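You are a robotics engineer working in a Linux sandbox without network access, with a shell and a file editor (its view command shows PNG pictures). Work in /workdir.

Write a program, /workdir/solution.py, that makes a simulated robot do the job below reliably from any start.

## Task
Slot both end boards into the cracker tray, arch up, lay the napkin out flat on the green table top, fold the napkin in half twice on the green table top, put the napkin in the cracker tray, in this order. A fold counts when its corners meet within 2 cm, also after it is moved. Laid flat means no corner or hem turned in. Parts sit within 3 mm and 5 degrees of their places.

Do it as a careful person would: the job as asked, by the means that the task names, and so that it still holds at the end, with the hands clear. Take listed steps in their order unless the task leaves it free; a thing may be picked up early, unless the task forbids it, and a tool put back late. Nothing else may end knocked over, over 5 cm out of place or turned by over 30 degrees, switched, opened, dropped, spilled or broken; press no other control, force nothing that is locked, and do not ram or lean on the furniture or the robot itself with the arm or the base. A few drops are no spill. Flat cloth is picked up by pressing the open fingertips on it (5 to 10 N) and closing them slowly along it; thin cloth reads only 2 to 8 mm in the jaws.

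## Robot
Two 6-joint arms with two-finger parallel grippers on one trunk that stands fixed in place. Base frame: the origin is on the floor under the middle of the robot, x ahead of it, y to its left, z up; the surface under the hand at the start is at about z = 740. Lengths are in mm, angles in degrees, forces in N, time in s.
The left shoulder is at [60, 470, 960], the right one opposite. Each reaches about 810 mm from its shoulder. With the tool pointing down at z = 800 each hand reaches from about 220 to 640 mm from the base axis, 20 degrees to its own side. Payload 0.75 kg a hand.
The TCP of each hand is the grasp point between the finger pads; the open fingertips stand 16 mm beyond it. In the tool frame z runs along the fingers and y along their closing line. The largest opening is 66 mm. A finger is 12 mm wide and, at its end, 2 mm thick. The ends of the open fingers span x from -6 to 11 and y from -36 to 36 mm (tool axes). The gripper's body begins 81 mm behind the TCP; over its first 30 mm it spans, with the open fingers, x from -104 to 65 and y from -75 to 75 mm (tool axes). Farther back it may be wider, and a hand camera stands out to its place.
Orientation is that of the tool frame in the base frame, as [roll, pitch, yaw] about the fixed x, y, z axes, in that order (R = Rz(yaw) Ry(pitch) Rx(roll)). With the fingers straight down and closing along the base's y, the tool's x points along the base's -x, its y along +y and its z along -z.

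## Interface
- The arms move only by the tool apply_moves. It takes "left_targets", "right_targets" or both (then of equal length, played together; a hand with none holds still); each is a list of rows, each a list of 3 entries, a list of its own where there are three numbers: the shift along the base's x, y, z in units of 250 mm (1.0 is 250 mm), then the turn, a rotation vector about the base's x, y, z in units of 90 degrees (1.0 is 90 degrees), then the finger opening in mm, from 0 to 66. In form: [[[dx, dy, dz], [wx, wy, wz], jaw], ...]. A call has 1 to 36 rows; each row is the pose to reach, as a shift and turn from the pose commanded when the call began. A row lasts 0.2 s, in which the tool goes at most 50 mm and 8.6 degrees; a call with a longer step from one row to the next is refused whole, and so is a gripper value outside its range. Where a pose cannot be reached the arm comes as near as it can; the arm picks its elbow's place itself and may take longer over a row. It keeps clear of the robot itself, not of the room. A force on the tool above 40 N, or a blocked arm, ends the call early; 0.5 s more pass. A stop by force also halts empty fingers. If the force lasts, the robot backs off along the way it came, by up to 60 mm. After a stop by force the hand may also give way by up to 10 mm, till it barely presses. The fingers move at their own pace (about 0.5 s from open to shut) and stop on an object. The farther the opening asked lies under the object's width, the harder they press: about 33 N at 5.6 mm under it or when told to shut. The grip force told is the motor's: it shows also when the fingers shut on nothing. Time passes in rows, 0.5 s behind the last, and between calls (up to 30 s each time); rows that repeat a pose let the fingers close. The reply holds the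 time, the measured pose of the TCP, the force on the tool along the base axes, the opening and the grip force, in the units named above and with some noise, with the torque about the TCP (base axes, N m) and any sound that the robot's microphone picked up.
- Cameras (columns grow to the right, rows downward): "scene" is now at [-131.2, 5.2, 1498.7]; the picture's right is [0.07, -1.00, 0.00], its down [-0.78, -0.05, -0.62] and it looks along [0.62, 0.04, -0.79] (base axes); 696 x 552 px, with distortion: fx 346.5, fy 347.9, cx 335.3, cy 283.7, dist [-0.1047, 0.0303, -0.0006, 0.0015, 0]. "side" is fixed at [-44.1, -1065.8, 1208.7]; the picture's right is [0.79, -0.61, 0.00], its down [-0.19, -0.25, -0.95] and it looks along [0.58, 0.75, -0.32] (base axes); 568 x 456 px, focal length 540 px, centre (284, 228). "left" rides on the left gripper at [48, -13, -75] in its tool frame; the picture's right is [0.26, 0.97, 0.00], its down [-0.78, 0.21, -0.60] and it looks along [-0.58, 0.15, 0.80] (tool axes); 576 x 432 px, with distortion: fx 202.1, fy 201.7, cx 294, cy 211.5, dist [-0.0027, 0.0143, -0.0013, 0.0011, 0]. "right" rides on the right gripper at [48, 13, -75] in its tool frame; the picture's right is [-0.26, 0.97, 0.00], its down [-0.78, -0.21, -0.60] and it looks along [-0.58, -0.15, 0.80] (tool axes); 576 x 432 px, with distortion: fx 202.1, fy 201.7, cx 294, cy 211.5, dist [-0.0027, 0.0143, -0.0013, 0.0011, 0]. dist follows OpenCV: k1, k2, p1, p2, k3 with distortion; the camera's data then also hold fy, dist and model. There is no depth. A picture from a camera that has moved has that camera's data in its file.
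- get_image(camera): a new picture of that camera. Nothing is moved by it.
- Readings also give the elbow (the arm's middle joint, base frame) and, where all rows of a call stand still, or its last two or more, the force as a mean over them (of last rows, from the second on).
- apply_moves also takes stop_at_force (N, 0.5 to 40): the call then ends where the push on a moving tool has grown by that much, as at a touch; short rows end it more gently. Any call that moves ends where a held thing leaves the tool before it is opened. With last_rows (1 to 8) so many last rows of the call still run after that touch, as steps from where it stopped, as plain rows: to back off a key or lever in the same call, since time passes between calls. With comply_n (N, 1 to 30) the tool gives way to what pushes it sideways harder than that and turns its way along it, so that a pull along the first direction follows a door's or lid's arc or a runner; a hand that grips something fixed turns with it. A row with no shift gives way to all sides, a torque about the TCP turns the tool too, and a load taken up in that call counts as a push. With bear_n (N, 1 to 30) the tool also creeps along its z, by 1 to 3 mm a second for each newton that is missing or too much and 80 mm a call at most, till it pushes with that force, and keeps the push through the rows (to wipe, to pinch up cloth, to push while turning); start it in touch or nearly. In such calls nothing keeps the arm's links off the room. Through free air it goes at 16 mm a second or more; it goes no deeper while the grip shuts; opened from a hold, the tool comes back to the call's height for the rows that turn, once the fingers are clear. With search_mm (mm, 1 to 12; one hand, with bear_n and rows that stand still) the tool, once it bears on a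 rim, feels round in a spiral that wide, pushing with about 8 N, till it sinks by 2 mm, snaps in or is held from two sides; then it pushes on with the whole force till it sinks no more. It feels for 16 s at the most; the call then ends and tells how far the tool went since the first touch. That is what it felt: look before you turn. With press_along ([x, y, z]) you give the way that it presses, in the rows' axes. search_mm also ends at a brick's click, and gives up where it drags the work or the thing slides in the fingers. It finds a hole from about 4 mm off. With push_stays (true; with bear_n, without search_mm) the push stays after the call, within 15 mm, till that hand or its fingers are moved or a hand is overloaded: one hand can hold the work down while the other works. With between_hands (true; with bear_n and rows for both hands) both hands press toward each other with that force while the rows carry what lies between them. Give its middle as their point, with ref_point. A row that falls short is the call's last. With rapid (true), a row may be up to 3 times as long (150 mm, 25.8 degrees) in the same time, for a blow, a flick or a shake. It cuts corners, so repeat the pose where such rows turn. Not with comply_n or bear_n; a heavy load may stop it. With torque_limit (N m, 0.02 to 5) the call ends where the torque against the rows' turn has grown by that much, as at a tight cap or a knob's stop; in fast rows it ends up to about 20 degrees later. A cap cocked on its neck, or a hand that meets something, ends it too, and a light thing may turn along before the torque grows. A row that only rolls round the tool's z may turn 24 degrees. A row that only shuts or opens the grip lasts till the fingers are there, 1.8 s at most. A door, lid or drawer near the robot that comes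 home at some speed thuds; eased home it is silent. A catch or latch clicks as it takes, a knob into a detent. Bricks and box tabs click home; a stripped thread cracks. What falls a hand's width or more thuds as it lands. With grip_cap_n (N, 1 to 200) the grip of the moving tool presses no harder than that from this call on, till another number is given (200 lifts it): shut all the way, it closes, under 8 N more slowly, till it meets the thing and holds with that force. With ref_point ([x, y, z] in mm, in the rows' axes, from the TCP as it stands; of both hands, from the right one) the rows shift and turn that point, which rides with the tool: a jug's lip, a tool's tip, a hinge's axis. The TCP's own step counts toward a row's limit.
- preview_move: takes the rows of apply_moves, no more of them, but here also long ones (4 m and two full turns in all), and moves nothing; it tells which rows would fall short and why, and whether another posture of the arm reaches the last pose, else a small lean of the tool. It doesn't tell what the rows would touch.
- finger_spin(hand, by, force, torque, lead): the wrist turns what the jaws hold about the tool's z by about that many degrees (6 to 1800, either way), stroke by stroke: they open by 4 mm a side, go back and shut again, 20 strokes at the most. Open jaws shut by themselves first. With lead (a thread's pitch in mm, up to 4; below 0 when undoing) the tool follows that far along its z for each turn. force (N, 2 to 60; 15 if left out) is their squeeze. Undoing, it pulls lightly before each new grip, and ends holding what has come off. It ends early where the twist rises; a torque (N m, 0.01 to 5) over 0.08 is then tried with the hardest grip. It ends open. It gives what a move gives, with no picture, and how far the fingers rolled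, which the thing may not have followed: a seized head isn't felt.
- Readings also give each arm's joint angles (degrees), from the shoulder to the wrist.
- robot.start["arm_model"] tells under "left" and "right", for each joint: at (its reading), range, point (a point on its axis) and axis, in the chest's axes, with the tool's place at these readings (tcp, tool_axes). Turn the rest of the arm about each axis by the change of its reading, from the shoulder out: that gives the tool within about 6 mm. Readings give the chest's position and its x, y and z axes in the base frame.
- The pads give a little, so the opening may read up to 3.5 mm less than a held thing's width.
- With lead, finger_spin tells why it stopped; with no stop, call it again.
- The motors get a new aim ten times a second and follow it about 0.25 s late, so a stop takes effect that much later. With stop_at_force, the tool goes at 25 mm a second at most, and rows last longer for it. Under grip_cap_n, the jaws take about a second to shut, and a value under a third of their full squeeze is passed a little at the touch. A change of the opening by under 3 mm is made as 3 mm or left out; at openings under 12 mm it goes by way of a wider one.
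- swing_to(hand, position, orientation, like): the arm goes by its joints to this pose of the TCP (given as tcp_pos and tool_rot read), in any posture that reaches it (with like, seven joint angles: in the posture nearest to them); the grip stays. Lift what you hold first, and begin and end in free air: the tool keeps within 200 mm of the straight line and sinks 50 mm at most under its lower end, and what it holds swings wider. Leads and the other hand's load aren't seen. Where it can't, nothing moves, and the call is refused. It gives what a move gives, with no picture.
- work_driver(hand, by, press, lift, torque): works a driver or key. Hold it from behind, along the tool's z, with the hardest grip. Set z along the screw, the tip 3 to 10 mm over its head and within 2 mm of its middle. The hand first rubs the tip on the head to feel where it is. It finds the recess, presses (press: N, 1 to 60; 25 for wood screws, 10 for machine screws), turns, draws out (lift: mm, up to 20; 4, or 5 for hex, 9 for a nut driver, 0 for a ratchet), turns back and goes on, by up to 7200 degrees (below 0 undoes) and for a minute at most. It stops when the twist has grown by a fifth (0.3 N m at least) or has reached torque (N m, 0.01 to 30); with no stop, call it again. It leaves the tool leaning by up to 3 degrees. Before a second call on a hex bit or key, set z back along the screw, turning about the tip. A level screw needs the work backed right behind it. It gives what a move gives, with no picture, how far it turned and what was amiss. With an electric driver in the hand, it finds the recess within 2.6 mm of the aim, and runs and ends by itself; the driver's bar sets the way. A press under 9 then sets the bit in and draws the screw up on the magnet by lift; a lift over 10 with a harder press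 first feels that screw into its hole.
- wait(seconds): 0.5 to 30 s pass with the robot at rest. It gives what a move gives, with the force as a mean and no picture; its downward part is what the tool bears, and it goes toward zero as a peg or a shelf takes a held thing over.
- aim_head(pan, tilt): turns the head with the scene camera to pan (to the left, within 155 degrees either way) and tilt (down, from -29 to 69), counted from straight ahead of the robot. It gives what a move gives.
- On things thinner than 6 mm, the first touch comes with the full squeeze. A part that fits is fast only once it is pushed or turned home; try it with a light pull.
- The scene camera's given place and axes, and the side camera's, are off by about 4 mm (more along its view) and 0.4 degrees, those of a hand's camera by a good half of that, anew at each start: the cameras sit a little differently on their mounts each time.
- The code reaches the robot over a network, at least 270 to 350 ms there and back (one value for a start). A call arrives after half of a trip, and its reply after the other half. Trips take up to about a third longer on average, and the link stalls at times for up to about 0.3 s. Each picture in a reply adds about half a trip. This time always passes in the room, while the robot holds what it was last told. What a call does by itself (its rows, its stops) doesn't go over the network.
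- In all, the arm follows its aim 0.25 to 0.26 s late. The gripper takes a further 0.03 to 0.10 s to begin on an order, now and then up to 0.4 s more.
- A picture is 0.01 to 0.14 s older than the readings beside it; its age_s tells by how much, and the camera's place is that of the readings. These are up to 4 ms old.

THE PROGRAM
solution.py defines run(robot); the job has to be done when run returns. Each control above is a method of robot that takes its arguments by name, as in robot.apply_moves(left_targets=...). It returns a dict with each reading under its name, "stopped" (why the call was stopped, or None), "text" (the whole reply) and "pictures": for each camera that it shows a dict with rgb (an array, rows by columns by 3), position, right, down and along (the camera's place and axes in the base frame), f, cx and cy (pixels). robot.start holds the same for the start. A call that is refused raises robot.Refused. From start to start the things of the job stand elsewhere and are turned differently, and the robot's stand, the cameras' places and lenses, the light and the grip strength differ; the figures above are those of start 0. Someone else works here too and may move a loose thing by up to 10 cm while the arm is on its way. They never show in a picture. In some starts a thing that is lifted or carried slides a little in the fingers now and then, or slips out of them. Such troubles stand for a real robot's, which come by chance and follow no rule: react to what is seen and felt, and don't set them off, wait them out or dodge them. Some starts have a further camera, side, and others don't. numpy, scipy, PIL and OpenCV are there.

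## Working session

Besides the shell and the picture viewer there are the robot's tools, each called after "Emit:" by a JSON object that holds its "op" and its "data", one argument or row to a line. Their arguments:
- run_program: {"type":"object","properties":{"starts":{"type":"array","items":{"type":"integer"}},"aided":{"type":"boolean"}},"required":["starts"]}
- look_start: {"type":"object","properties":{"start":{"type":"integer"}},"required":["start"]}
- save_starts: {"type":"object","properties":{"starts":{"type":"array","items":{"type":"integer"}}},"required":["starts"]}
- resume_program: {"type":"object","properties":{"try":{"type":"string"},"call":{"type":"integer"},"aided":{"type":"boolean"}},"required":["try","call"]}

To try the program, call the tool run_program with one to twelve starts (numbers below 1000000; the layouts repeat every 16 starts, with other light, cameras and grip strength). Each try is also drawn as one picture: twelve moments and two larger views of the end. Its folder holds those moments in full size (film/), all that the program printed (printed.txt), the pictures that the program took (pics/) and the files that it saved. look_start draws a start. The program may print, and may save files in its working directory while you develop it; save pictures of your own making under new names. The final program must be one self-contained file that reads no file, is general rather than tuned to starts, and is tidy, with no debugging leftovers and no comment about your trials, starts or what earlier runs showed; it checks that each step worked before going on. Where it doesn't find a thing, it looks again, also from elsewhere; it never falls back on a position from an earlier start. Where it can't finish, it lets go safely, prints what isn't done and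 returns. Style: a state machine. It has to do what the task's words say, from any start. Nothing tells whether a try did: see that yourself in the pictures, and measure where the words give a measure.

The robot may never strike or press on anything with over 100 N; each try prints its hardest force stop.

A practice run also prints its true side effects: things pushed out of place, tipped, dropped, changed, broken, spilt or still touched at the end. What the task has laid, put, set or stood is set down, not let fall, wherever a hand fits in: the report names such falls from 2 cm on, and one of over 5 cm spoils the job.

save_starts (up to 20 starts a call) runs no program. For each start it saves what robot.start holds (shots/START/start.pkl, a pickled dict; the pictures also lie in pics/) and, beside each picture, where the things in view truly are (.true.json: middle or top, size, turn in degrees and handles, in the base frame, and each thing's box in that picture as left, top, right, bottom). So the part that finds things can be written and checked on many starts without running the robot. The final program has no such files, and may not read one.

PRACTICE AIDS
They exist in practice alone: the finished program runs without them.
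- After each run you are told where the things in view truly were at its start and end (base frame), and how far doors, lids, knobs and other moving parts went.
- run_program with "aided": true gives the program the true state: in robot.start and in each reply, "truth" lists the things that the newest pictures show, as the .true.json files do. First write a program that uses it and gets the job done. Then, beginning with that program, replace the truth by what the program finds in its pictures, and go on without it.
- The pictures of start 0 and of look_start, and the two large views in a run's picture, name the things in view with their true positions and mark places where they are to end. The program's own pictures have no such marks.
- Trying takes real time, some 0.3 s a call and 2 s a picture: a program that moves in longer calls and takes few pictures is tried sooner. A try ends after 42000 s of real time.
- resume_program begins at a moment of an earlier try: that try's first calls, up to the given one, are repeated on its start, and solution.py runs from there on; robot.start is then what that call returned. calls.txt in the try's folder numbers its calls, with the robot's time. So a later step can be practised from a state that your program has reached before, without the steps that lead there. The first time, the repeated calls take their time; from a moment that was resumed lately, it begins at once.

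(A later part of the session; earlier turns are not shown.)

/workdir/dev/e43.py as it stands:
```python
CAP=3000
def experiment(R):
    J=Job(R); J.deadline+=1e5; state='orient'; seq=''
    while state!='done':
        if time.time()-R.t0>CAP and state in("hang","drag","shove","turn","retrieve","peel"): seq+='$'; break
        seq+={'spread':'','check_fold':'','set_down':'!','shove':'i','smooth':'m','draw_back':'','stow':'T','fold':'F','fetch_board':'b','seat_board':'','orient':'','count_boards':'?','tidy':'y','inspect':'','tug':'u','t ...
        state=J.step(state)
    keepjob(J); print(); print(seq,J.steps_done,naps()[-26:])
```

```bash
cd /workdir; cat src/h_plans.py
```

```text
# ---------------------------------------------------------------- plans for the napkin

CORNER_INSET, HEM_INSET, CREASE_AHEAD, BITE_DEPTH, PIN_INSET = 15.0, 13.0, 15.0, 23.0, 32.0
WHOLE_HANG, HALF_HANG, WHOLE_SPAN = 290.0, 155.0, 298.0
DRAW_GAP, HEM_DRAW, HEM_LEAD, OVERHANG = 36.0, 40.0, 35.0, 68.0
HALF_DIAGONAL, GATHER_DEPTH, LONGEST_TWIST = SIDE / 4 * math.sqrt(2), 7.0, 120.0

# The second fold: degrees that the swung half has yet to go, and degrees by which its held part is raised about its diagonal.
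SWING = ((90, 160), (90, 135), (90, 110), (85, 90), (70, 80), (55, 70), (40, 60), (28, 48), (18, 42), (8, 40), (6, 26),
         (4, 16), (3, 10))
SWING_LAG = 5.0


class Lay:
    """A way to lay down cloth that hangs from the hands: they come down while they draw it along the table."""

    def __init__(self, end, line, way, run, over_edge=False):
        self.end, self.line, self.way, self.run = np.array([end[0], end[1], TABLE_Z]), line, way, run
        self.over_edge = over_edge
        self.across, self.travel = heading(line), heading(line + 90 * way)

    def rectangle(self, width, length):
        """Points round the patch of table that reaches back from the hands' last place."""
        u, v = np.meshgrid(np.linspace(-length, 0, 13), np.linspace(-width / 2, width / 2, 13))
        rim = (np.abs(v) == width / 2) | (u == 0) | (u == -length)
        return self.end + u[rim, None] * self.travel + v[rim, None] * self.across

    def descent(self, length, low):
        """Marks (way still to go, height) for the point between the hands, from hanging free to this low one."""
        first, second = np.array([[self.run, length + 12], [self.run - 45, length - 18]])
        return [first, second, (second + low) / 2, low]

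    def fold_course(self):
        return self.places(self.descent(HALF_HANG, (max(self.run - 1.3 * HALF_HANG - 30, 12), 15)) + [(0, 6)])

    def hem_course(self):
        """For cloth held near its leading end: the hands set it down short of its place and then draw it on."""
        short = HEM_LEAD + HEM_DRAW
        last = [(short - 20, 16), (HEM_LEAD, 12)] if self.over_edge else [(short, 3), (HEM_LEAD, 3)]
        return self.places(self.descent(WHOLE_HANG, (short - 4, 20)) + last)

    def places(self, marks):
        return [self.end - back * self.travel + UP * height for back, height in marks]


class Pair:
    """Two hands that hold cloth between them, and how each is turned to the line from right to left."""

    def __init__(self, poses, ease=2.0):
        self.poses, self.ease = poses, ease
        left, right = (tip_of(T) for _, T in sorted(poses.items(), key=lambda item: item[0].name))
        self.middle, self.line, self.span = (left + right) / 2, bearing(left - right), np.linalg.norm((left - right)[:2])

    def station(self, middle, line=None):
        swing = 0.0 if line is None else wrap(line - self.line)
        half = heading(self.line + swing) * (self.span - self.ease) / 2
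        return {arm: (middle + (half if arm.name == "left" else -half) + UP * arm.floor, tool_yaw(T) + swing)
                for arm, T in self.poses.items()}

    def outward(self, arm):
        return heading(self.line) * (1 if arm.name == "left" else -1)


def strain(lay, span, height, lead=0.0):
    """A cost that grows as the hands get toward the end of their reach in a lay."""
    cost = 0.0
    for middle, easy in ((lay.end - lead * lay.travel, 640), (lay.end - lay.run * lay.travel, 770 - 0.15 * height)):
        for name, sign in (("left", 0.5), ("right", -0.5)):
            cost += (max(math.dist((middle + sign * span * lay.across)[:2], SHOULDER[name][:2]) - easy, 0) / 35) ** 2
    return cost


def lays(table, width, length, lines, ways, runs, overhang):
    """(cost, lay) of the lays that leave cloth of this size on the free table; overhang is the mm that cost 1."""
    ends = np.stack(np.meshgrid(np.arange(230, 700, 10.0), np.arange(-130, 300, 12.0), [0.0]), axis=-1).reshape(-1, 1, 3)
    front = max(table.near, NEAREST_TOUCH - 12)
    for line, way in itertools.product(lines, ways):
        shape = Lay((0, 0), line, way, 0)
        near, over = table.crowding(ends + shape.rectangle(width, length), 12, front + 8)
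        costs = near / 6 + over / overhang + table.crowding(ends + shape.rectangle(width, 1), 0, front + 20)[1]
        swept = [table.crowding(ends + shape.rectangle(width, run), 4, PLATFORM_X + 22) for run in runs]
        swept = np.array([(near + over) / 10 + (max(runs) - run) / 35 for (near, over), run in zip(swept, runs)])
        costs = costs + swept.min(axis=0)
        for k in np.flatnonzero(costs < costs.min() + 6):
            yield costs[k], Lay(ends[k, 0], line, way, runs[swept[:, k].argmin()])


def lay_paths(table, pair, lay, course, lift=True, twist=0.0):
    """Paths that take held cloth to the start of a lay's course and along it, or None."""
    top = np.array([pair.middle[0], pair.middle[1], course[0][2]])
    stations = [pair.station(pair.middle + UP * 30), pair.station(top)] if lift else []
    stations.append(pair.station((top + course[0]) / 2 + UP * 15, pair.line + wrap(lay.line - pair.line) / 2))
    return table.carry(pair.poses, stations + [pair.station(place, lay.line) for place in course], twist)


def best_lay(ranked, paths_of):
    """The best (lay, paths) of the first few (cost, lay) that are unlike each other, or None."""
    plans, tried = [], []
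    for cost, lay in sorted(ranked, key=lambda item: item[0]):
        if len(tried) >= 30 or plans and (len(tried) >= 8 or min(plan[0] for plan in plans) < cost + 0.6):
            break
        if any(np.linalg.norm(lay.end - other.end) + 100 * np.linalg.norm(lay.travel - other.travel)
               + 0.7 * abs(lay.run - other.run) * lay.over_edge < 22 for other in tried):
            continue
        tried.append(lay)
        paths = paths_of(lay)
        if paths:
            plans.append((cost + 0.7 * sum(askew(path[-1]) for path in paths.values()), lay, paths))
    return min(plans, key=lambda plan: plan[0])[1:] if plans else None


def free_middle(table):
    """The middle of the place where the napkin has most room to lie open within both arms' reach."""
    def cost(item):
        return item[0] + (np.linalg.norm(item[1].end - [400 + SIDE / 2, 50, TABLE_Z]) / 50) ** 2

    lay = min(lays(table, SIDE + 20, SIDE, [90], [-1], [SIDE], 6), key=cost)[1]
    return lay.end - SIDE / 2 * lay.travel


def openings(table, home, way, span):
    """(cost, lay) of the lays that spread the whole napkin, toward the robot (way 1) or away from it.

    Where there is room in front of the table, a whole hem that leads may also be left hanging over the edge.
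    """
    found = [(cost + (np.linalg.norm(lay.end - SIDE / 2 * lay.travel - home) / 45) ** 2 + ((lay.line - 90) / 25) ** 2, lay)
             for cost, lay in lays(table, SIDE + 10, SIDE, (70, 80, 90, 100, 110), [way], (360, 385, 410), 8)]
    if way > 0 and span > WHOLE_SPAN - 33 and table.edge - OVERHANG > NEAREST_TOUCH - 10:
        found += [(3.5 + max(WHOLE_SPAN - span, 0) / 40 + abs(aside) / 12 + (385 - run) / 35,
                   Lay((table.edge - OVERHANG, home[1] + aside), 90, way, run, True)) for aside in (0, -24) for run in (385, 350)]
    return [(cost + strain(lay, span, WHOLE_HANG, HEM_LEAD), lay) for cost, lay in found]


def hem_first(table, paths, travel):
    """The paths of a hem course with the fingers pointing ahead while they come down, so that the hem lands ahead."""
    def pointing(arm, T):
        ahead = math.degrees(math.asin(T[:3, 2] @ travel))
        turned = (about_tips(T, np.cross(travel, UP) * max(lean - ahead, 0)) for lean in (26, 18, 10))
        return next((P for P in turned if arm.slack(P) > 3 and table.admits(P, 2)), T)

    return {arm: path[:-3] + [pointing(arm, T) for T in path[-3:-1]] + path[-2:] for arm, path in paths.items()}


def plan_opening(table, pair, home, way):
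    """(lay, paths) that lay hanging cloth out open, in this way if it can be."""
    for way in (way, -way):
        plan = best_lay(openings(table, home, way, pair.span),
                        lambda lay: lay_paths(table, pair, lay, lay.hem_course(), lift=False, twist=36))
        if plan:
            return plan[0], hem_first(table, plan[1], plan[0].travel)
    raise Setback("there is no room to lay the napkin out")


def plan_lift(table, pair, home):
    """Paths that lift held cloth off the table, with the hands side by side over its free middle; or None."""
    top = np.array([min(home[0], 420), min(home[1], 90), TABLE_Z + SIDE + 30])
    swing = wrap(90 - pair.line)
    return table.carry(pair.poses, [pair.station(pair.middle + UP * 30)] + [
        pair.station(pair.middle + (top - pair.middle) * [part ** 2, part ** 2, part], pair.line + swing * part ** 2)
        for part in (0.45, 0.75, 1.0)])


def plan_setting_down(table, holding, home):
    """Paths that lift held cloth clear of the tray and trail it down onto the table's free middle."""
    middle = np.mean([arm.tip for arm in holding], axis=0)
    top = np.array([middle[0], middle[1], max(middle[2], TABLE_Z + 300)])
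    ways = [np.array([1.0, 0, 0]), np.array([0, -1.0, 0])][::1 if middle[1] > home[1] - 160 else -1]
    for way, reach in itertools.product(ways, (1.0, 0.5, 0.0)):
        places = [home + way * ahead * reach + UP * height for ahead, height in ((90, top[2] - TABLE_Z), (-10, 150), (-110, 10))]
        paths = table.carry({arm: arm.pose for arm in holding}, [
            {arm: (arm.tip + place - middle, tool_yaw(arm.pose)) for arm in holding} for place in [top] + places])
        if paths:
            return paths
    return {arm: arm.nearest(shifted(arm.pose, UP * (TABLE_Z + LOW_THINGS + 10 - middle[2]))) for arm in holding}


def edge_grasps(table, cloth, arms, a, b, margin):
    """(cost, poses) to pinch the cloth at both ends of a stretch of its outline, for either order of the hands."""
    ends, found = [], []
    for tip, along in ((a, unit(b - a)), (b, unit(a - b))):
        spots = [(cloth.spot(tip, bearing(along) + 90 + skew, PINCH_GAP, margin), skew) for skew in (0, -15, 15, -30, 30, -50, 50)]
        ends.append((tip, along, [(spot, skew) for spot, skew in spots if spot is not None]))
    for order in (ends, ends[::-1]):
        if order[0][1][1] < 0.3:
            found.append(best_together({arm: [
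                (0.5 * cost + (abs(skew) / 25) ** 1.5 + max(np.linalg.norm(spot - tip) - 44, 0) / 10, T) for spot, skew in spots
                for cost, T in table.stances(arm, spot, bearing(along) + 90 + skew)]
                for arm, (tip, along, spots) in zip(arms, order)}, PINCH_GAP))
    return [grasp for grasp in found if grasp and Pair(grasp[1]).span > 110]


def plan_hang(table, edges, cloth, arms, home, margin):
    """(cost, poses, way to lay) for the best of these edges to lift the napkin by; or None."""
    lay_cost = {way: min(cost for cost, _ in openings(table, home, way, WHOLE_SPAN)) for way in (1, -1)}
    plans = []
    for cost, a, b in edges[:8]:
        if plans and cost > min(plan[0] for plan in plans) - 0.3:
            break
        for effort, poses in edge_grasps(table, cloth, arms, a, b, margin):
            pair = Pair(poses)
            way = 1 if np.cross(b - a, UP) @ heading(pair.line + 90) > 0 else -1
            if plan_lift(table, pair, home):
                plans.append((cost + 0.4 * effort + 0.15 * (lay_cost[way] - min(lay_cost.values())) + 0.7 * (way < 0), poses, way))
    return min(plans, key=lambda plan: plan[0], default=None)


def plan_peel(table, cloth, arm, side):
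    """(pose, path) to pinch the napkin's tip on this side and carry it over the rest, to the table's free left part; or None."""
    tip, end = cloth.outline[np.argmax(cloth.outline @ side)], np.array([table.near + 110, 380, TABLE_Z + 10])
    spots = [(along, cloth.spot(tip, along, PINCH_GAP, 13)) for along in range(0, 180, 30)]
    grasps = [(cost + np.linalg.norm(spot - tip) / 10, T) for along, spot in spots if spot is not None
              for cost, T in table.stances(arm, spot, along)]
    for _, T in sorted(grasps, key=lambda grasp: grasp[0])[:6]:
        path = table.carry({arm: T}, [{arm: (tip_of(T) + part * (end - tip_of(T)) + UP * height, tool_yaw(T))}
                                      for part, height in ((0.03, 30), (0.25, 200), (0.55, 230), (0.8, 90), (1, 0))])
        if path:
            return {arm: T}, path
    return None


def plan_drag(table, cloth, arms, goal):
    """{arm: path} for a stroke that slides the napkin toward a goal by its foremost part; or None."""
    shift, options = goal - cloth.middle, []
    inner = cloth.points[table.chart.value(cloth.depth, cloth.points) > 16]
    for arm, ahead in itertools.product(arms, (200, 50, 0) if len(inner) else ()):
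        start = inner[np.linalg.norm(inner - cloth.middle - ahead * unit(shift), axis=1).argmin()]
        for part in (1.0, 0.8, 0.6):
            found = table.strokes(arm, np.linspace(start, start + part * shift, 3))
            options += [(cost + 10 * (1 - part) + (200 - ahead) / 150, {arm: path}) for cost, path in found]
            if found:
                break
    return min(options, key=lambda option: option[0])[1] if options else None


def resting_place(table, arms, home):
    """The corners of the best place for the open napkin: on the free table as far as that has room, and handy for folding."""
    places = []
    for dx, dy, yaw in itertools.product(range(-24, 41, 4), range(-48, 49, 12), (0, -3, 3, -6, 6)):
        corners = home + [dx, dy, 0] + (SIDE / 2 + 3) * np.array([[-1, -1, 0], [1, -1, 0], [1, 1, 0], [-1, 1, 0]]) @ rot_z(yaw).T
        near, over = table.crowding(np.linspace(corners, np.roll(corners, -1, axis=0), 40).reshape(-1, 3), 14, table.near + 26)
        reach = max(math.dist(corners[:2, :2].mean(axis=0), SHOULDER["right"][:2]) - 560, 0)
        places.append((near / 3 + 3 * max(near - 12, 0) + (over / 9) ** 2 + reach / 15 + (dx / 40) ** 2 + (dy / 50) ** 2 + abs(yaw) / 5, corners))
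    places = [(cost, fold_grasp(table, arms, (corners[[0, 2]] + corners[[1, 3]]) / 2 + [8, 0, 0]), corners)
              for cost, corners in sorted(places, key=lambda place: place[0])[:20]]
    return min(places, key=lambda place: place[0] + (0.3 * place[1][0] if place[1] else 10))[2]


def pair_strokes(table, arms, courses, spin=0.0):
    """Paths for the left and the right fingertips through a series of pairs of points; or None."""
    choice = best_together({arm: table.strokes(arm, courses[:, k], spin) for k, arm in enumerate(arms)}, STROKE_GAP)
    return choice and choice[1]


def plan_turn(table, cloth, arms, end, spin):
    """Strokes that turn the napkin counter-clockwise by this angle while its middle goes to this place; or None."""
    start = cloth.middle

    def courses(points, bulge):
        return np.array([start + part * (end - start) + np.multiply(bulge, math.sin(math.pi * part))
                         + (points - start) @ rot_z(part * spin).T for part in np.linspace(0, 1, 7)])

    options = []
    for bulge in itertools.product(range(-100, 21, 20), range(-20, 101, 20), [0]):
        near, over = table.crowding(courses(cloth.outline[::4], bulge)[1:-1].reshape(-1, 3), 10, table.near)
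        options.append((near + (over / 45) ** 2 + np.linalg.norm(bulge) / 50, bulge))
    for line, (cost, bulge), part in itertools.product((90, 72, 55), sorted(options)[:6], (0.8, 0.68, 0.56, 0.44)):
        across = heading(line - spin / 2)
        extent = np.percentile((cloth.points - start) @ across, [100, 0])
        grips = [cloth.spot(start + part * reach * across, 0, 0, 16) for reach in extent]
        strokes = cost < 22 and all(grip is not None for grip in grips) and pair_strokes(table, arms, courses(grips, bulge), spin)
        if strokes:
            return strokes
    return None


def plan_swivel(table, cloth, arms, home, a, b):
    """Strokes that bring this edge of the napkin to where both hands can take it, toward the robot if that is the nearer way."""
    facing = bearing(np.cross(b - a, UP))
    spin = -facing if abs(facing) < 55 else wrap(180 - facing)
    for part in (0.8, 0.55):
        x, y, _ = min(home + (np.array([a, b]) - cloth.middle) @ rot_z(part * spin).T - SHOULDER["right"], key=lambda end: end[1])
        beyond = x - math.sqrt(max(565 ** 2 - max(y - 120, 0) ** 2, 400 ** 2))
        strokes = plan_turn(table, cloth, arms, home - [np.clip(beyond, 0, 110), 0, 0], part * spin)
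        if strokes:
            return strokes
    return None


def plan_shove(table, cloth, arms, rest):
    """Strokes that stretch the napkin sideways and push it toward the robot until its near part hangs over the edge; or None."""
    far = table.edge + SIDE - np.clip(2 * cloth.tuck + 30, 80, 110)
    sides = np.array([unit(cloth.corners[3] - cloth.corners[2]), unit(cloth.corners[0] - cloth.corners[1])])
    for back, inset in itertools.product((0, 25, 50), (42, 60)):
        x = max(NEAREST_TOUCH + 4, table.edge + 22, table.near + 8) + back
        starts = cloth.corners[[2, 1]] + (far - x) * sides + np.outer([inset, -inset], cloth.normals[RIGHT_HEM])
        ends = [[x, rest[:, 1].mean() + side * (SIDE / 2 + 5 - inset), TABLE_Z] for side in (1, -1)]
        strokes = pair_strokes(table, arms, np.linspace(starts, ends, 3))
        if strokes:
            return strokes
    return None


def plan_draw_back(table, cloth, corners, rest):
    """Strokes that draw the napkin to its resting place, each hand as near to a far corner as it reaches; or None."""
    options = {arm: [] for arm in corners}
    for (arm, k), back, inward in itertools.product(corners.items(), range(0, 201, 40), (0, 50, 100)):
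        side = 2 * k - 3
        start = cloth.spot(cloth.peaks[k] - [back, side * inward, 0], 0, 0, 16)
        if start is not None and len(options[arm]) < 40:
            course = np.linspace(start, start + rest[k] - cloth.corners[k] + [0, 2 * side, 0], 3)
            options[arm] += [(cost + (back + inward) / 20, path) for cost, path in table.strokes(arm, course)]
    choice = best_together(options, STROKE_GAP)
    return choice and choice[1]


def plan_smoothing(table, arms, corner, outward):
    """(arm, first pose, last pose) for fingertips that pass from inside the napkin to the tip of this corner; or None."""
    options = [(cost, arm, *path) for arm in arms for cost, path in table.strokes(arm, corner - np.outer([44, 11], outward))]
    return min(options, key=lambda option: option[0])[1:] if options else None


def fold_grasp(table, arms, ends):
    """The best (cost, poses) to pinch a line across the napkin near both ends, with wrist roll to spare in the left hand."""
    left_end, right_end = sorted(ends, key=lambda end: -end[1])
    inward, options = unit(right_end - left_end), {}
    for arm, end, sign in zip(arms, (left_end, right_end), (1, -1)):
        options[arm] = [(cost + (skew / 15) ** 2, T) for skew in (0, -12, 12, -24, 24, -36, 36) for cost, T in table.stances(
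            arm, end + sign * inward * (HEM_INSET + PINCH_GAP / 2 * math.sin(math.radians(abs(skew)))), bearing(inward) + 90 + skew)
            if sign < 0 or T[:3, 0] @ inward > 0]
    return best_together(options, PINCH_GAP)


def swing_path(table, arm, T, other_end, travel):
    """The path, or None, on which a hand swings its end of a crease round by way of the hems onto the other end.

    The half that goes along turns over on its diagonal. It is kept up toward the end, or it would drag the lying half.
    """
    centre = np.r_[((tip_of(T) + other_end) / 2 + CREASE_AHEAD * travel)[:2], TABLE_Z]
    home = (other_end - centre) * [1, 1, 0]
    sweep = wrap(bearing(home) - bearing(tip_of(T) - centre))
    lever = unit(travel + unit((other_end - tip_of(T)) * [1, 1, 0]))
    stations = []
    for to_go, raised in SWING:
        part, (cosine, sine, _) = 1 - to_go / 180, heading(raised)
        spoke = home * (1 - 0.02 * min(1, 4 * math.sin(math.pi * part))) + (home @ lever) * (lever * (cosine - 1) + UP * sine)
        turned = 180 * np.sign(sweep) * part + wrap(bearing(spoke) - bearing(home))
        stations.append({arm: (centre + rot_z(sweep * (part - 1)) @ spoke + UP * arm.floor, tool_yaw(T) + turned)})
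    return table.carry({arm: T}, stations)


def tray_distance(tray, points):
    """How far points lie from the tray's outline."""
    return np.linalg.norm(np.maximum(np.abs(apply(inverse(tray), points)[..., :2]) - [125, 128], 0), axis=-1)


def plan_fold(table, arms, corners, tray):
    """(grasp poses, lay, paths) that halve the napkin with the hems far, where the left hand can halve it again."""
    left, right = arms
    middles = (corners + np.roll(corners, -1, axis=0)) / 2

    def handiness(lay):
        near_end = lay.end - lay.across * pair.span / 2
        centre = lay.end - lay.across * SIDE / 4 - lay.travel * (SIDE / 4 - CREASE_AHEAD)
        corner = np.array([max(centre[0], table.near + HALF_DIAGONAL + 10), centre[1] - HALF_DIAGONAL, TABLE_Z])
        gap = tray_distance(tray, corner) - 55
        return (max(gap / 70, -gap / 12) ** 2 + ((corner[0] - centre[0]) / 30) ** 2 + ((lay.line - 90) / 15) ** 2
                + (max(math.dist(near_end[:2], SHOULDER["left"][:2]) - 570, 0) / 14) ** 2
                + (max(math.dist(corner[:2], SHOULDER["right"][:2]) - 560, 0) / 40) ** 2
                + (wrap(lay.line - pair.line) / 50) ** 2 + strain(lay, pair.span, HALF_HANG))

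    def paths_of(lay):
        paths = lay_paths(table, pair, lay, lay.fold_course())
        return paths and swing_path(table, left, paths[left][-1], tip_of(paths[right][-1]), lay.travel) and paths

    grasps = filter(None, (fold_grasp(table, arms, middles[[k, k + 2]]) for k in (0, 1)))
    for _, poses in sorted(grasps, key=lambda grasp: grasp[0] + abs(wrap(Pair(grasp[1]).line - 90)) / 20):
        pair = Pair(poses, ease=0.0)
        plan = best_lay([(cost + handiness(lay), lay) for cost, lay in lays(
            table, pair.span + 30, HALF_HANG + 8, (80, 90, 100), [1], (200, 225), 1)], paths_of)
        if plan:
            return (poses, *plan)
    return None


class Haul:
    """The way of the folded napkin, drawn by one corner, over the tray's left side and along a diagonal of its floor."""

    def __init__(self, tray, centre):
        self.frame = pose(tray[:3, 3], rot_z(wrap(yaw_of(tray), 90) - 90))
        over_board = abs(self.frame[:3, 0] @ tray[:3, 1]) > 0.7
        self.rim = TRAY_FLOOR + BOARD_HEIGHT if over_board else WALL_TOP
        self.side = 1 if apply(inverse(self.frame), centre)[1] < 15 else -1
        self.direction = unit((self.place(-125, -52, 0) - centre) * [1, 1, 0])
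        self.end = self.place(81, 79, TRAY_FLOOR)

    def place(self, inward, aside, height):
        return apply(self.frame, [inward, self.side * aside, height])

    @property
    def tail(self):
        """Where the opposite corner comes to lie, and the way it points."""
        corner = self.place(-72, -62, TRAY_FLOOR)
        return corner, unit(corner - self.end)

    def path(self, arm, T):
        """Poses from this one on, or None. The hand stays above the rim until little of the napkin is left outside."""
        marks = [(-125, -52, self.rim + 42, 0, 0), (-60, -52, self.rim + 58, 8, 0), (0, -28, self.rim / 3 + 92, 30, 0),
                 (48, 28, 76, 44, 4), (76, 66, 42, 47, 8), (81, 79, TRAY_FLOOR + 4, 45, 10)]
        ahead, about = yaw_of(self.frame), 180 * (T[:3, 0] @ self.direction < 0)
        poses = [tip_pose(self.place(inward, aside, height + arm.floor), ahead + about + self.side * yaw, lean, ahead + self.side * yaw)
                 for inward, aside, height, yaw, lean in marks]
        poses = [arm.nearest(P) for P in [shifted(blend(T, poses[0], 0.5), UP * 10)] + poses]
        return poses if min(map(arm.slack, poses)) > 0 and arm.follows([T] + poses) else None


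def plan_tidy(table, arm, corner, outward, spread):
    """(pose, opening) for fingertips on the tray's floor about the tips of the napkin's corner, clear of the rim; or None."""
    found, wanted = [], min(spread + 36, WIDE_GAP)
    for less, back, turn in itertools.product((0, 8, 16), (0, 6, 12, 20), (0, -15, 15, -30, 30)):
        if found and min(option[0] for option in found) < less / 6 + back / 4 + abs(turn) / 15:
            continue
        stances = table.stances(arm, corner - outward * (GATHER_DEPTH + back), bearing(outward) + 90 + turn, wanted - less, TRAY_FLOOR)
        found += [(less / 6 + back / 4 + abs(turn) / 15 + cost / 4 + (T[:3, 0] @ outward < 0), T, wanted - less) for cost, T in stances]
    return min(found, key=lambda option: option[0])[1:] if found else None


def plan_twist(table, arms, cloth, outward, tray):
    """(arm, first pose, last pose) for open fingertips that turn this corner of the folded napkin toward the tray; or None.

    They turn clockwise, which draws the top layer back from where the second fold has left it.
    """
    centre, places, found = cloth.corners.mean(axis=0), [], []
    for shift in itertools.product(range(-30, 31, 6), range(-30, 31, 6), [0]):
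        direction = Haul(tray, centre + shift).direction
        corners = centre + shift + HALF_DIAGONAL * np.array([heading(bearing(direction) + 90 * k) for k in range(4)])
        gap = tray_distance(tray, corners[0]) - 50
        places.append((np.dot(table.crowding(corners, 8, table.near + 6), [0.2, 0.2]) + max(gap / 90, -gap / 8) ** 2
                       + (np.linalg.norm(shift) / 28) ** 2, np.array(shift), wrap(bearing(direction) - bearing(outward))))
    _, shift, angle = min(places, key=lambda place: place[0])
    angle = max(wrap(angle + 120) - 120, -LONGEST_TWIST)
    for arm, yaw, lean in itertools.product(arms, range(0, 360, 15), (0, 10, 20)):
        first, last = (touch_pose(centre + part * shift, yaw + part * angle, lean, None, WIDE_GAP) for part in (0, 1))
        slack = min(table.bears(arm, blend(first, last, part), WIDE_GAP) for part in (0, 0.5, 1))
        if slack > 0 and abs(arm.joints(first)[5] - arm.joints(last)[5]) < abs(angle) + 30:
            found.append((effort(arm, first, slack) + effort(arm, last, slack) + lean / 10, arm, first, last))
    return min(found, key=lambda option: option[0])[1:] if found else None


def plan_ironing(table, arms, start, end, inward):
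    """(arm, poses) for open fingertips that stand just inside a crease, one after the other along it; or None."""
    along, options = unit(end - start), []
    for arm in arms:
        stances = [table.stances(arm, point, bearing(along), WIDE_GAP)
                   for point in np.linspace(start + 42 * along, end - 38 * along, 3) + 11 * inward]
        for way in (inward, -inward):
            alike = [[(cost, T) for cost, T in found if T[:3, 0] @ way > 0] for found in stances]
            best = [min(found, key=lambda stance: stance[0]) for found in alike if found]
            if best:
                options.append((sum(cost - 10 for cost, _ in best), arm, [T for _, T in best]))
    return min(options, key=lambda option: option[0])[1:] if options else None


def plan_straddle(table, pinning, arm, corner, outward, suits=lambda T: True):
    """Poses for an arm's open fingertips on either side of the napkin's corner and the other's on the opposite one; or None."""
    stances = table.stances(arm, corner - outward * BITE_DEPTH, bearing(outward) + 90, WIDE_GAP)
    pins = table.strokes(pinning, [corner - outward * (2 * HALF_DIAGONAL - PIN_INSET)])
    choice = best_together({pinning: [(cost, T) for cost, (T,) in pins],
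                            arm: [(cost + 4 * (T[:3, 0] @ outward < 0), T) for cost, T in stances if suits(T)]}, WIDE_GAP)
    return choice and choice[1]
```

```bash
cd /workdir && cat build.sh && ls && cat dev/dry4.py && wc -l src/*
```

```text
#!/bin/bash
# build.sh            -> final program;  build.sh dev/x.py ... -> with harness and experiment
cd /workdir
if [ $# -eq 0 ]; then cat src/[a-z]_*.py > solution.py; else cat src/[a-z]_*.py dev/harness.py "$@" > solution.py; fi
python3 -m py_compile solution.py && rm -rf __pycache__; wc -l solution.py
build.sh
dev
pics
runs
shots
solution.py
src
src_024
src_065
src_066
src_067
src_070
src_071
src_096
src_ctx12
src_ctx17
src_ctx18
src_ctx19a
src_ctx20a
src_ctx23
src_ctx25
src_ctx26
src_ctx27
start0
v
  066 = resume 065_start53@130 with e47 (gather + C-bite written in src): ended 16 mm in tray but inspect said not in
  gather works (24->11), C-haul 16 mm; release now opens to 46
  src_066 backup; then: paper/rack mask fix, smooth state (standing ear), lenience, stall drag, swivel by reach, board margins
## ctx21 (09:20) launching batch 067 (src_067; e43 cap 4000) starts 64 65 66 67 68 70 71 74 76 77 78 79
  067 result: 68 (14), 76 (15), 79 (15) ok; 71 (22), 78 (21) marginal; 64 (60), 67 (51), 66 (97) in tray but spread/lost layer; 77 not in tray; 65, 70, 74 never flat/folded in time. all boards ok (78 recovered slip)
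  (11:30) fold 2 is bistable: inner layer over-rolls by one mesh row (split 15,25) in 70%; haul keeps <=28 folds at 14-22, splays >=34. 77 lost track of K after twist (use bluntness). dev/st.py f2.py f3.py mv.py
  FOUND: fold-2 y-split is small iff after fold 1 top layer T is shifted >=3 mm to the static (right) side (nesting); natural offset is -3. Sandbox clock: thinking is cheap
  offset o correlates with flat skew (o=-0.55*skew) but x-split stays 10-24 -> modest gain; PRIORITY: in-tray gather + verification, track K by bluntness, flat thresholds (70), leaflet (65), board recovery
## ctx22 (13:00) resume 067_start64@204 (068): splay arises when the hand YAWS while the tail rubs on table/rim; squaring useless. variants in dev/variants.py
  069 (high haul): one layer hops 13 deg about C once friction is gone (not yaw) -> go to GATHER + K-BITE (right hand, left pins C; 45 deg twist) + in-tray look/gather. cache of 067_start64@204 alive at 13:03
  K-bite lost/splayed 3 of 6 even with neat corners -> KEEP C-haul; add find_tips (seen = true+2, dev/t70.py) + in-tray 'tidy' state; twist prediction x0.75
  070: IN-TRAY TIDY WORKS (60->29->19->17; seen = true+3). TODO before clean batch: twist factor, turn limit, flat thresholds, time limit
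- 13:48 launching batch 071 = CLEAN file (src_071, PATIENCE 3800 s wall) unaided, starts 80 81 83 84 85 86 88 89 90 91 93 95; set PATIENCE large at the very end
  071 result (CLEAN, unaided; 90 min): OK 80(11) 84(10) 85(18.5) 88(17) 90(15) 91(16) 93(13); FAIL 83 (27, unseen), 86 (35, unseen), 89 (91: corner folded back unseen), 81 (layout 1 never flat), 95 (board slipped out, lies on table). = 7/12
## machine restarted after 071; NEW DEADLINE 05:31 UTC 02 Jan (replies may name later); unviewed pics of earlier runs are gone
PLAN (17:30): (B) fold study batch: stepwise swing logs + right-hand pictures, re-swing while K2 is still held, forced nudges; (A) fallen-board recovery; (C) layout 1/7; 86 = tidy accepted seen 23 (slant .65 too small); 83 = top layers short along a hem (no outline evidence)
# dry run with a synthetic cloth: dry3.py picture state:shape ...
from dummy import *
os.makedirs('/tmp/dry',exist_ok=True); os.chdir('/tmp/dry')
st=pickle.load(open('/workdir/shots/1/start.pkl','rb'))
G={}; exec(compile(open('/workdir/solution.py').read().replace('*10)%2','*0)+1'),'solution.py','exec'),G)
G['Job'].orient=lambda J:(J.search(J.track_tray,'t'),'spread')[1]
G['find_corner']=lambda s,c,o:c; B=[30,20,10,40,22,10]; G['find_tips']=lambda s,c,o,*a:np.array([c,c+[B.pop(0) if B else 2,0,0]])
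D=Dummy(st,None); D.pic=picture('/workdir/runs/093_start33/pics/047_scene.png')
def rect(x0,x1,y0,y1): return np.array([[x0,y0,740],[x1,y0,740],[x1,y1,740],[x0,y1,740.]])
def dia(x,y,a): return np.array([[x,y,740]+122*heading(a+90*k) for k in range(4)])
shapes=[rect(291,637,-22,324)+[[0,-5,0],[0,5,0],[0,5,0],[0,-5,0]],rect(291,637,-22,324),rect(350,522,30,202),dia(440,130,50),dia(440,130,-40)]+[dia(440,130,-80)]*8
def nxt(J):
    J.rig.park(*J.arms); t=J.table=G['Table'](J.rig.look(),J.tray_pose)
    if not shapes: raise SystemExit
    P=shapes.pop(0)
    if P is not None: t.cloth=t.chart.polygon(P); t.red=cv2.GaussianBlur(t.cloth.astype(np.float32),(0,0),0.7)
    J.cloth=G['Cloth'](t); J.home=G['free_middle'](t); return t,J.cloth
G['Job'].view_napkin=nxt
try: G['run'](D)
except SystemExit: pass
t=open('dev.txt').read(); print('\n',len(t.split('\n')),'lines;',[l[:150] for l in t.split('\n') if 'HOOK' in l or 'SETBACK' in l or 'Error' in l or ' lay ' in l][:8])
   124 src/a_geom.py
   289 src/b_fit.py
   275 src/c_robot.py
   241 src/d_survey.py
   224 src/e_reach.py
   351 src/f_boards.py
   267 src/g_cloth.py
   471 src/h_plans.py
   249 src/i_hands.py
   546 src/j_job.py
  3037 total
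```

```bash
cd /workdir && cp -r src src_097 && ./build.sh dev/trace.py dev/e43.py && cd dev && time python3 dry4.py 2>&1 | tail -30
```

```text
3185 solution.py
orient; spread; turn bias; spread; fold; check fold; aim; check fold; aim; check fold; aim; check fold; gather; check fold; iron; check fold; iron; check fold; gather; check fold; stow; inspect; The napkin is not all in the tray; laying it out again.
spread; peel; spread; hang; draw back; calls 166 sim 360 real 10

 111 lines; ['[11 t28 r5] lay end [350. 194.] line 90 travel [-1.  0.] run 225', '[159 t341 r10] lay end [230. 158.] line 90 travel [-1.  0.] run 385  l [265. 307.] yaw -91 lean 0 r [265.   9.] yaw -90 lean 0']
real	0m11.084s
user	0m13.979s
sys	0m0.326s
```

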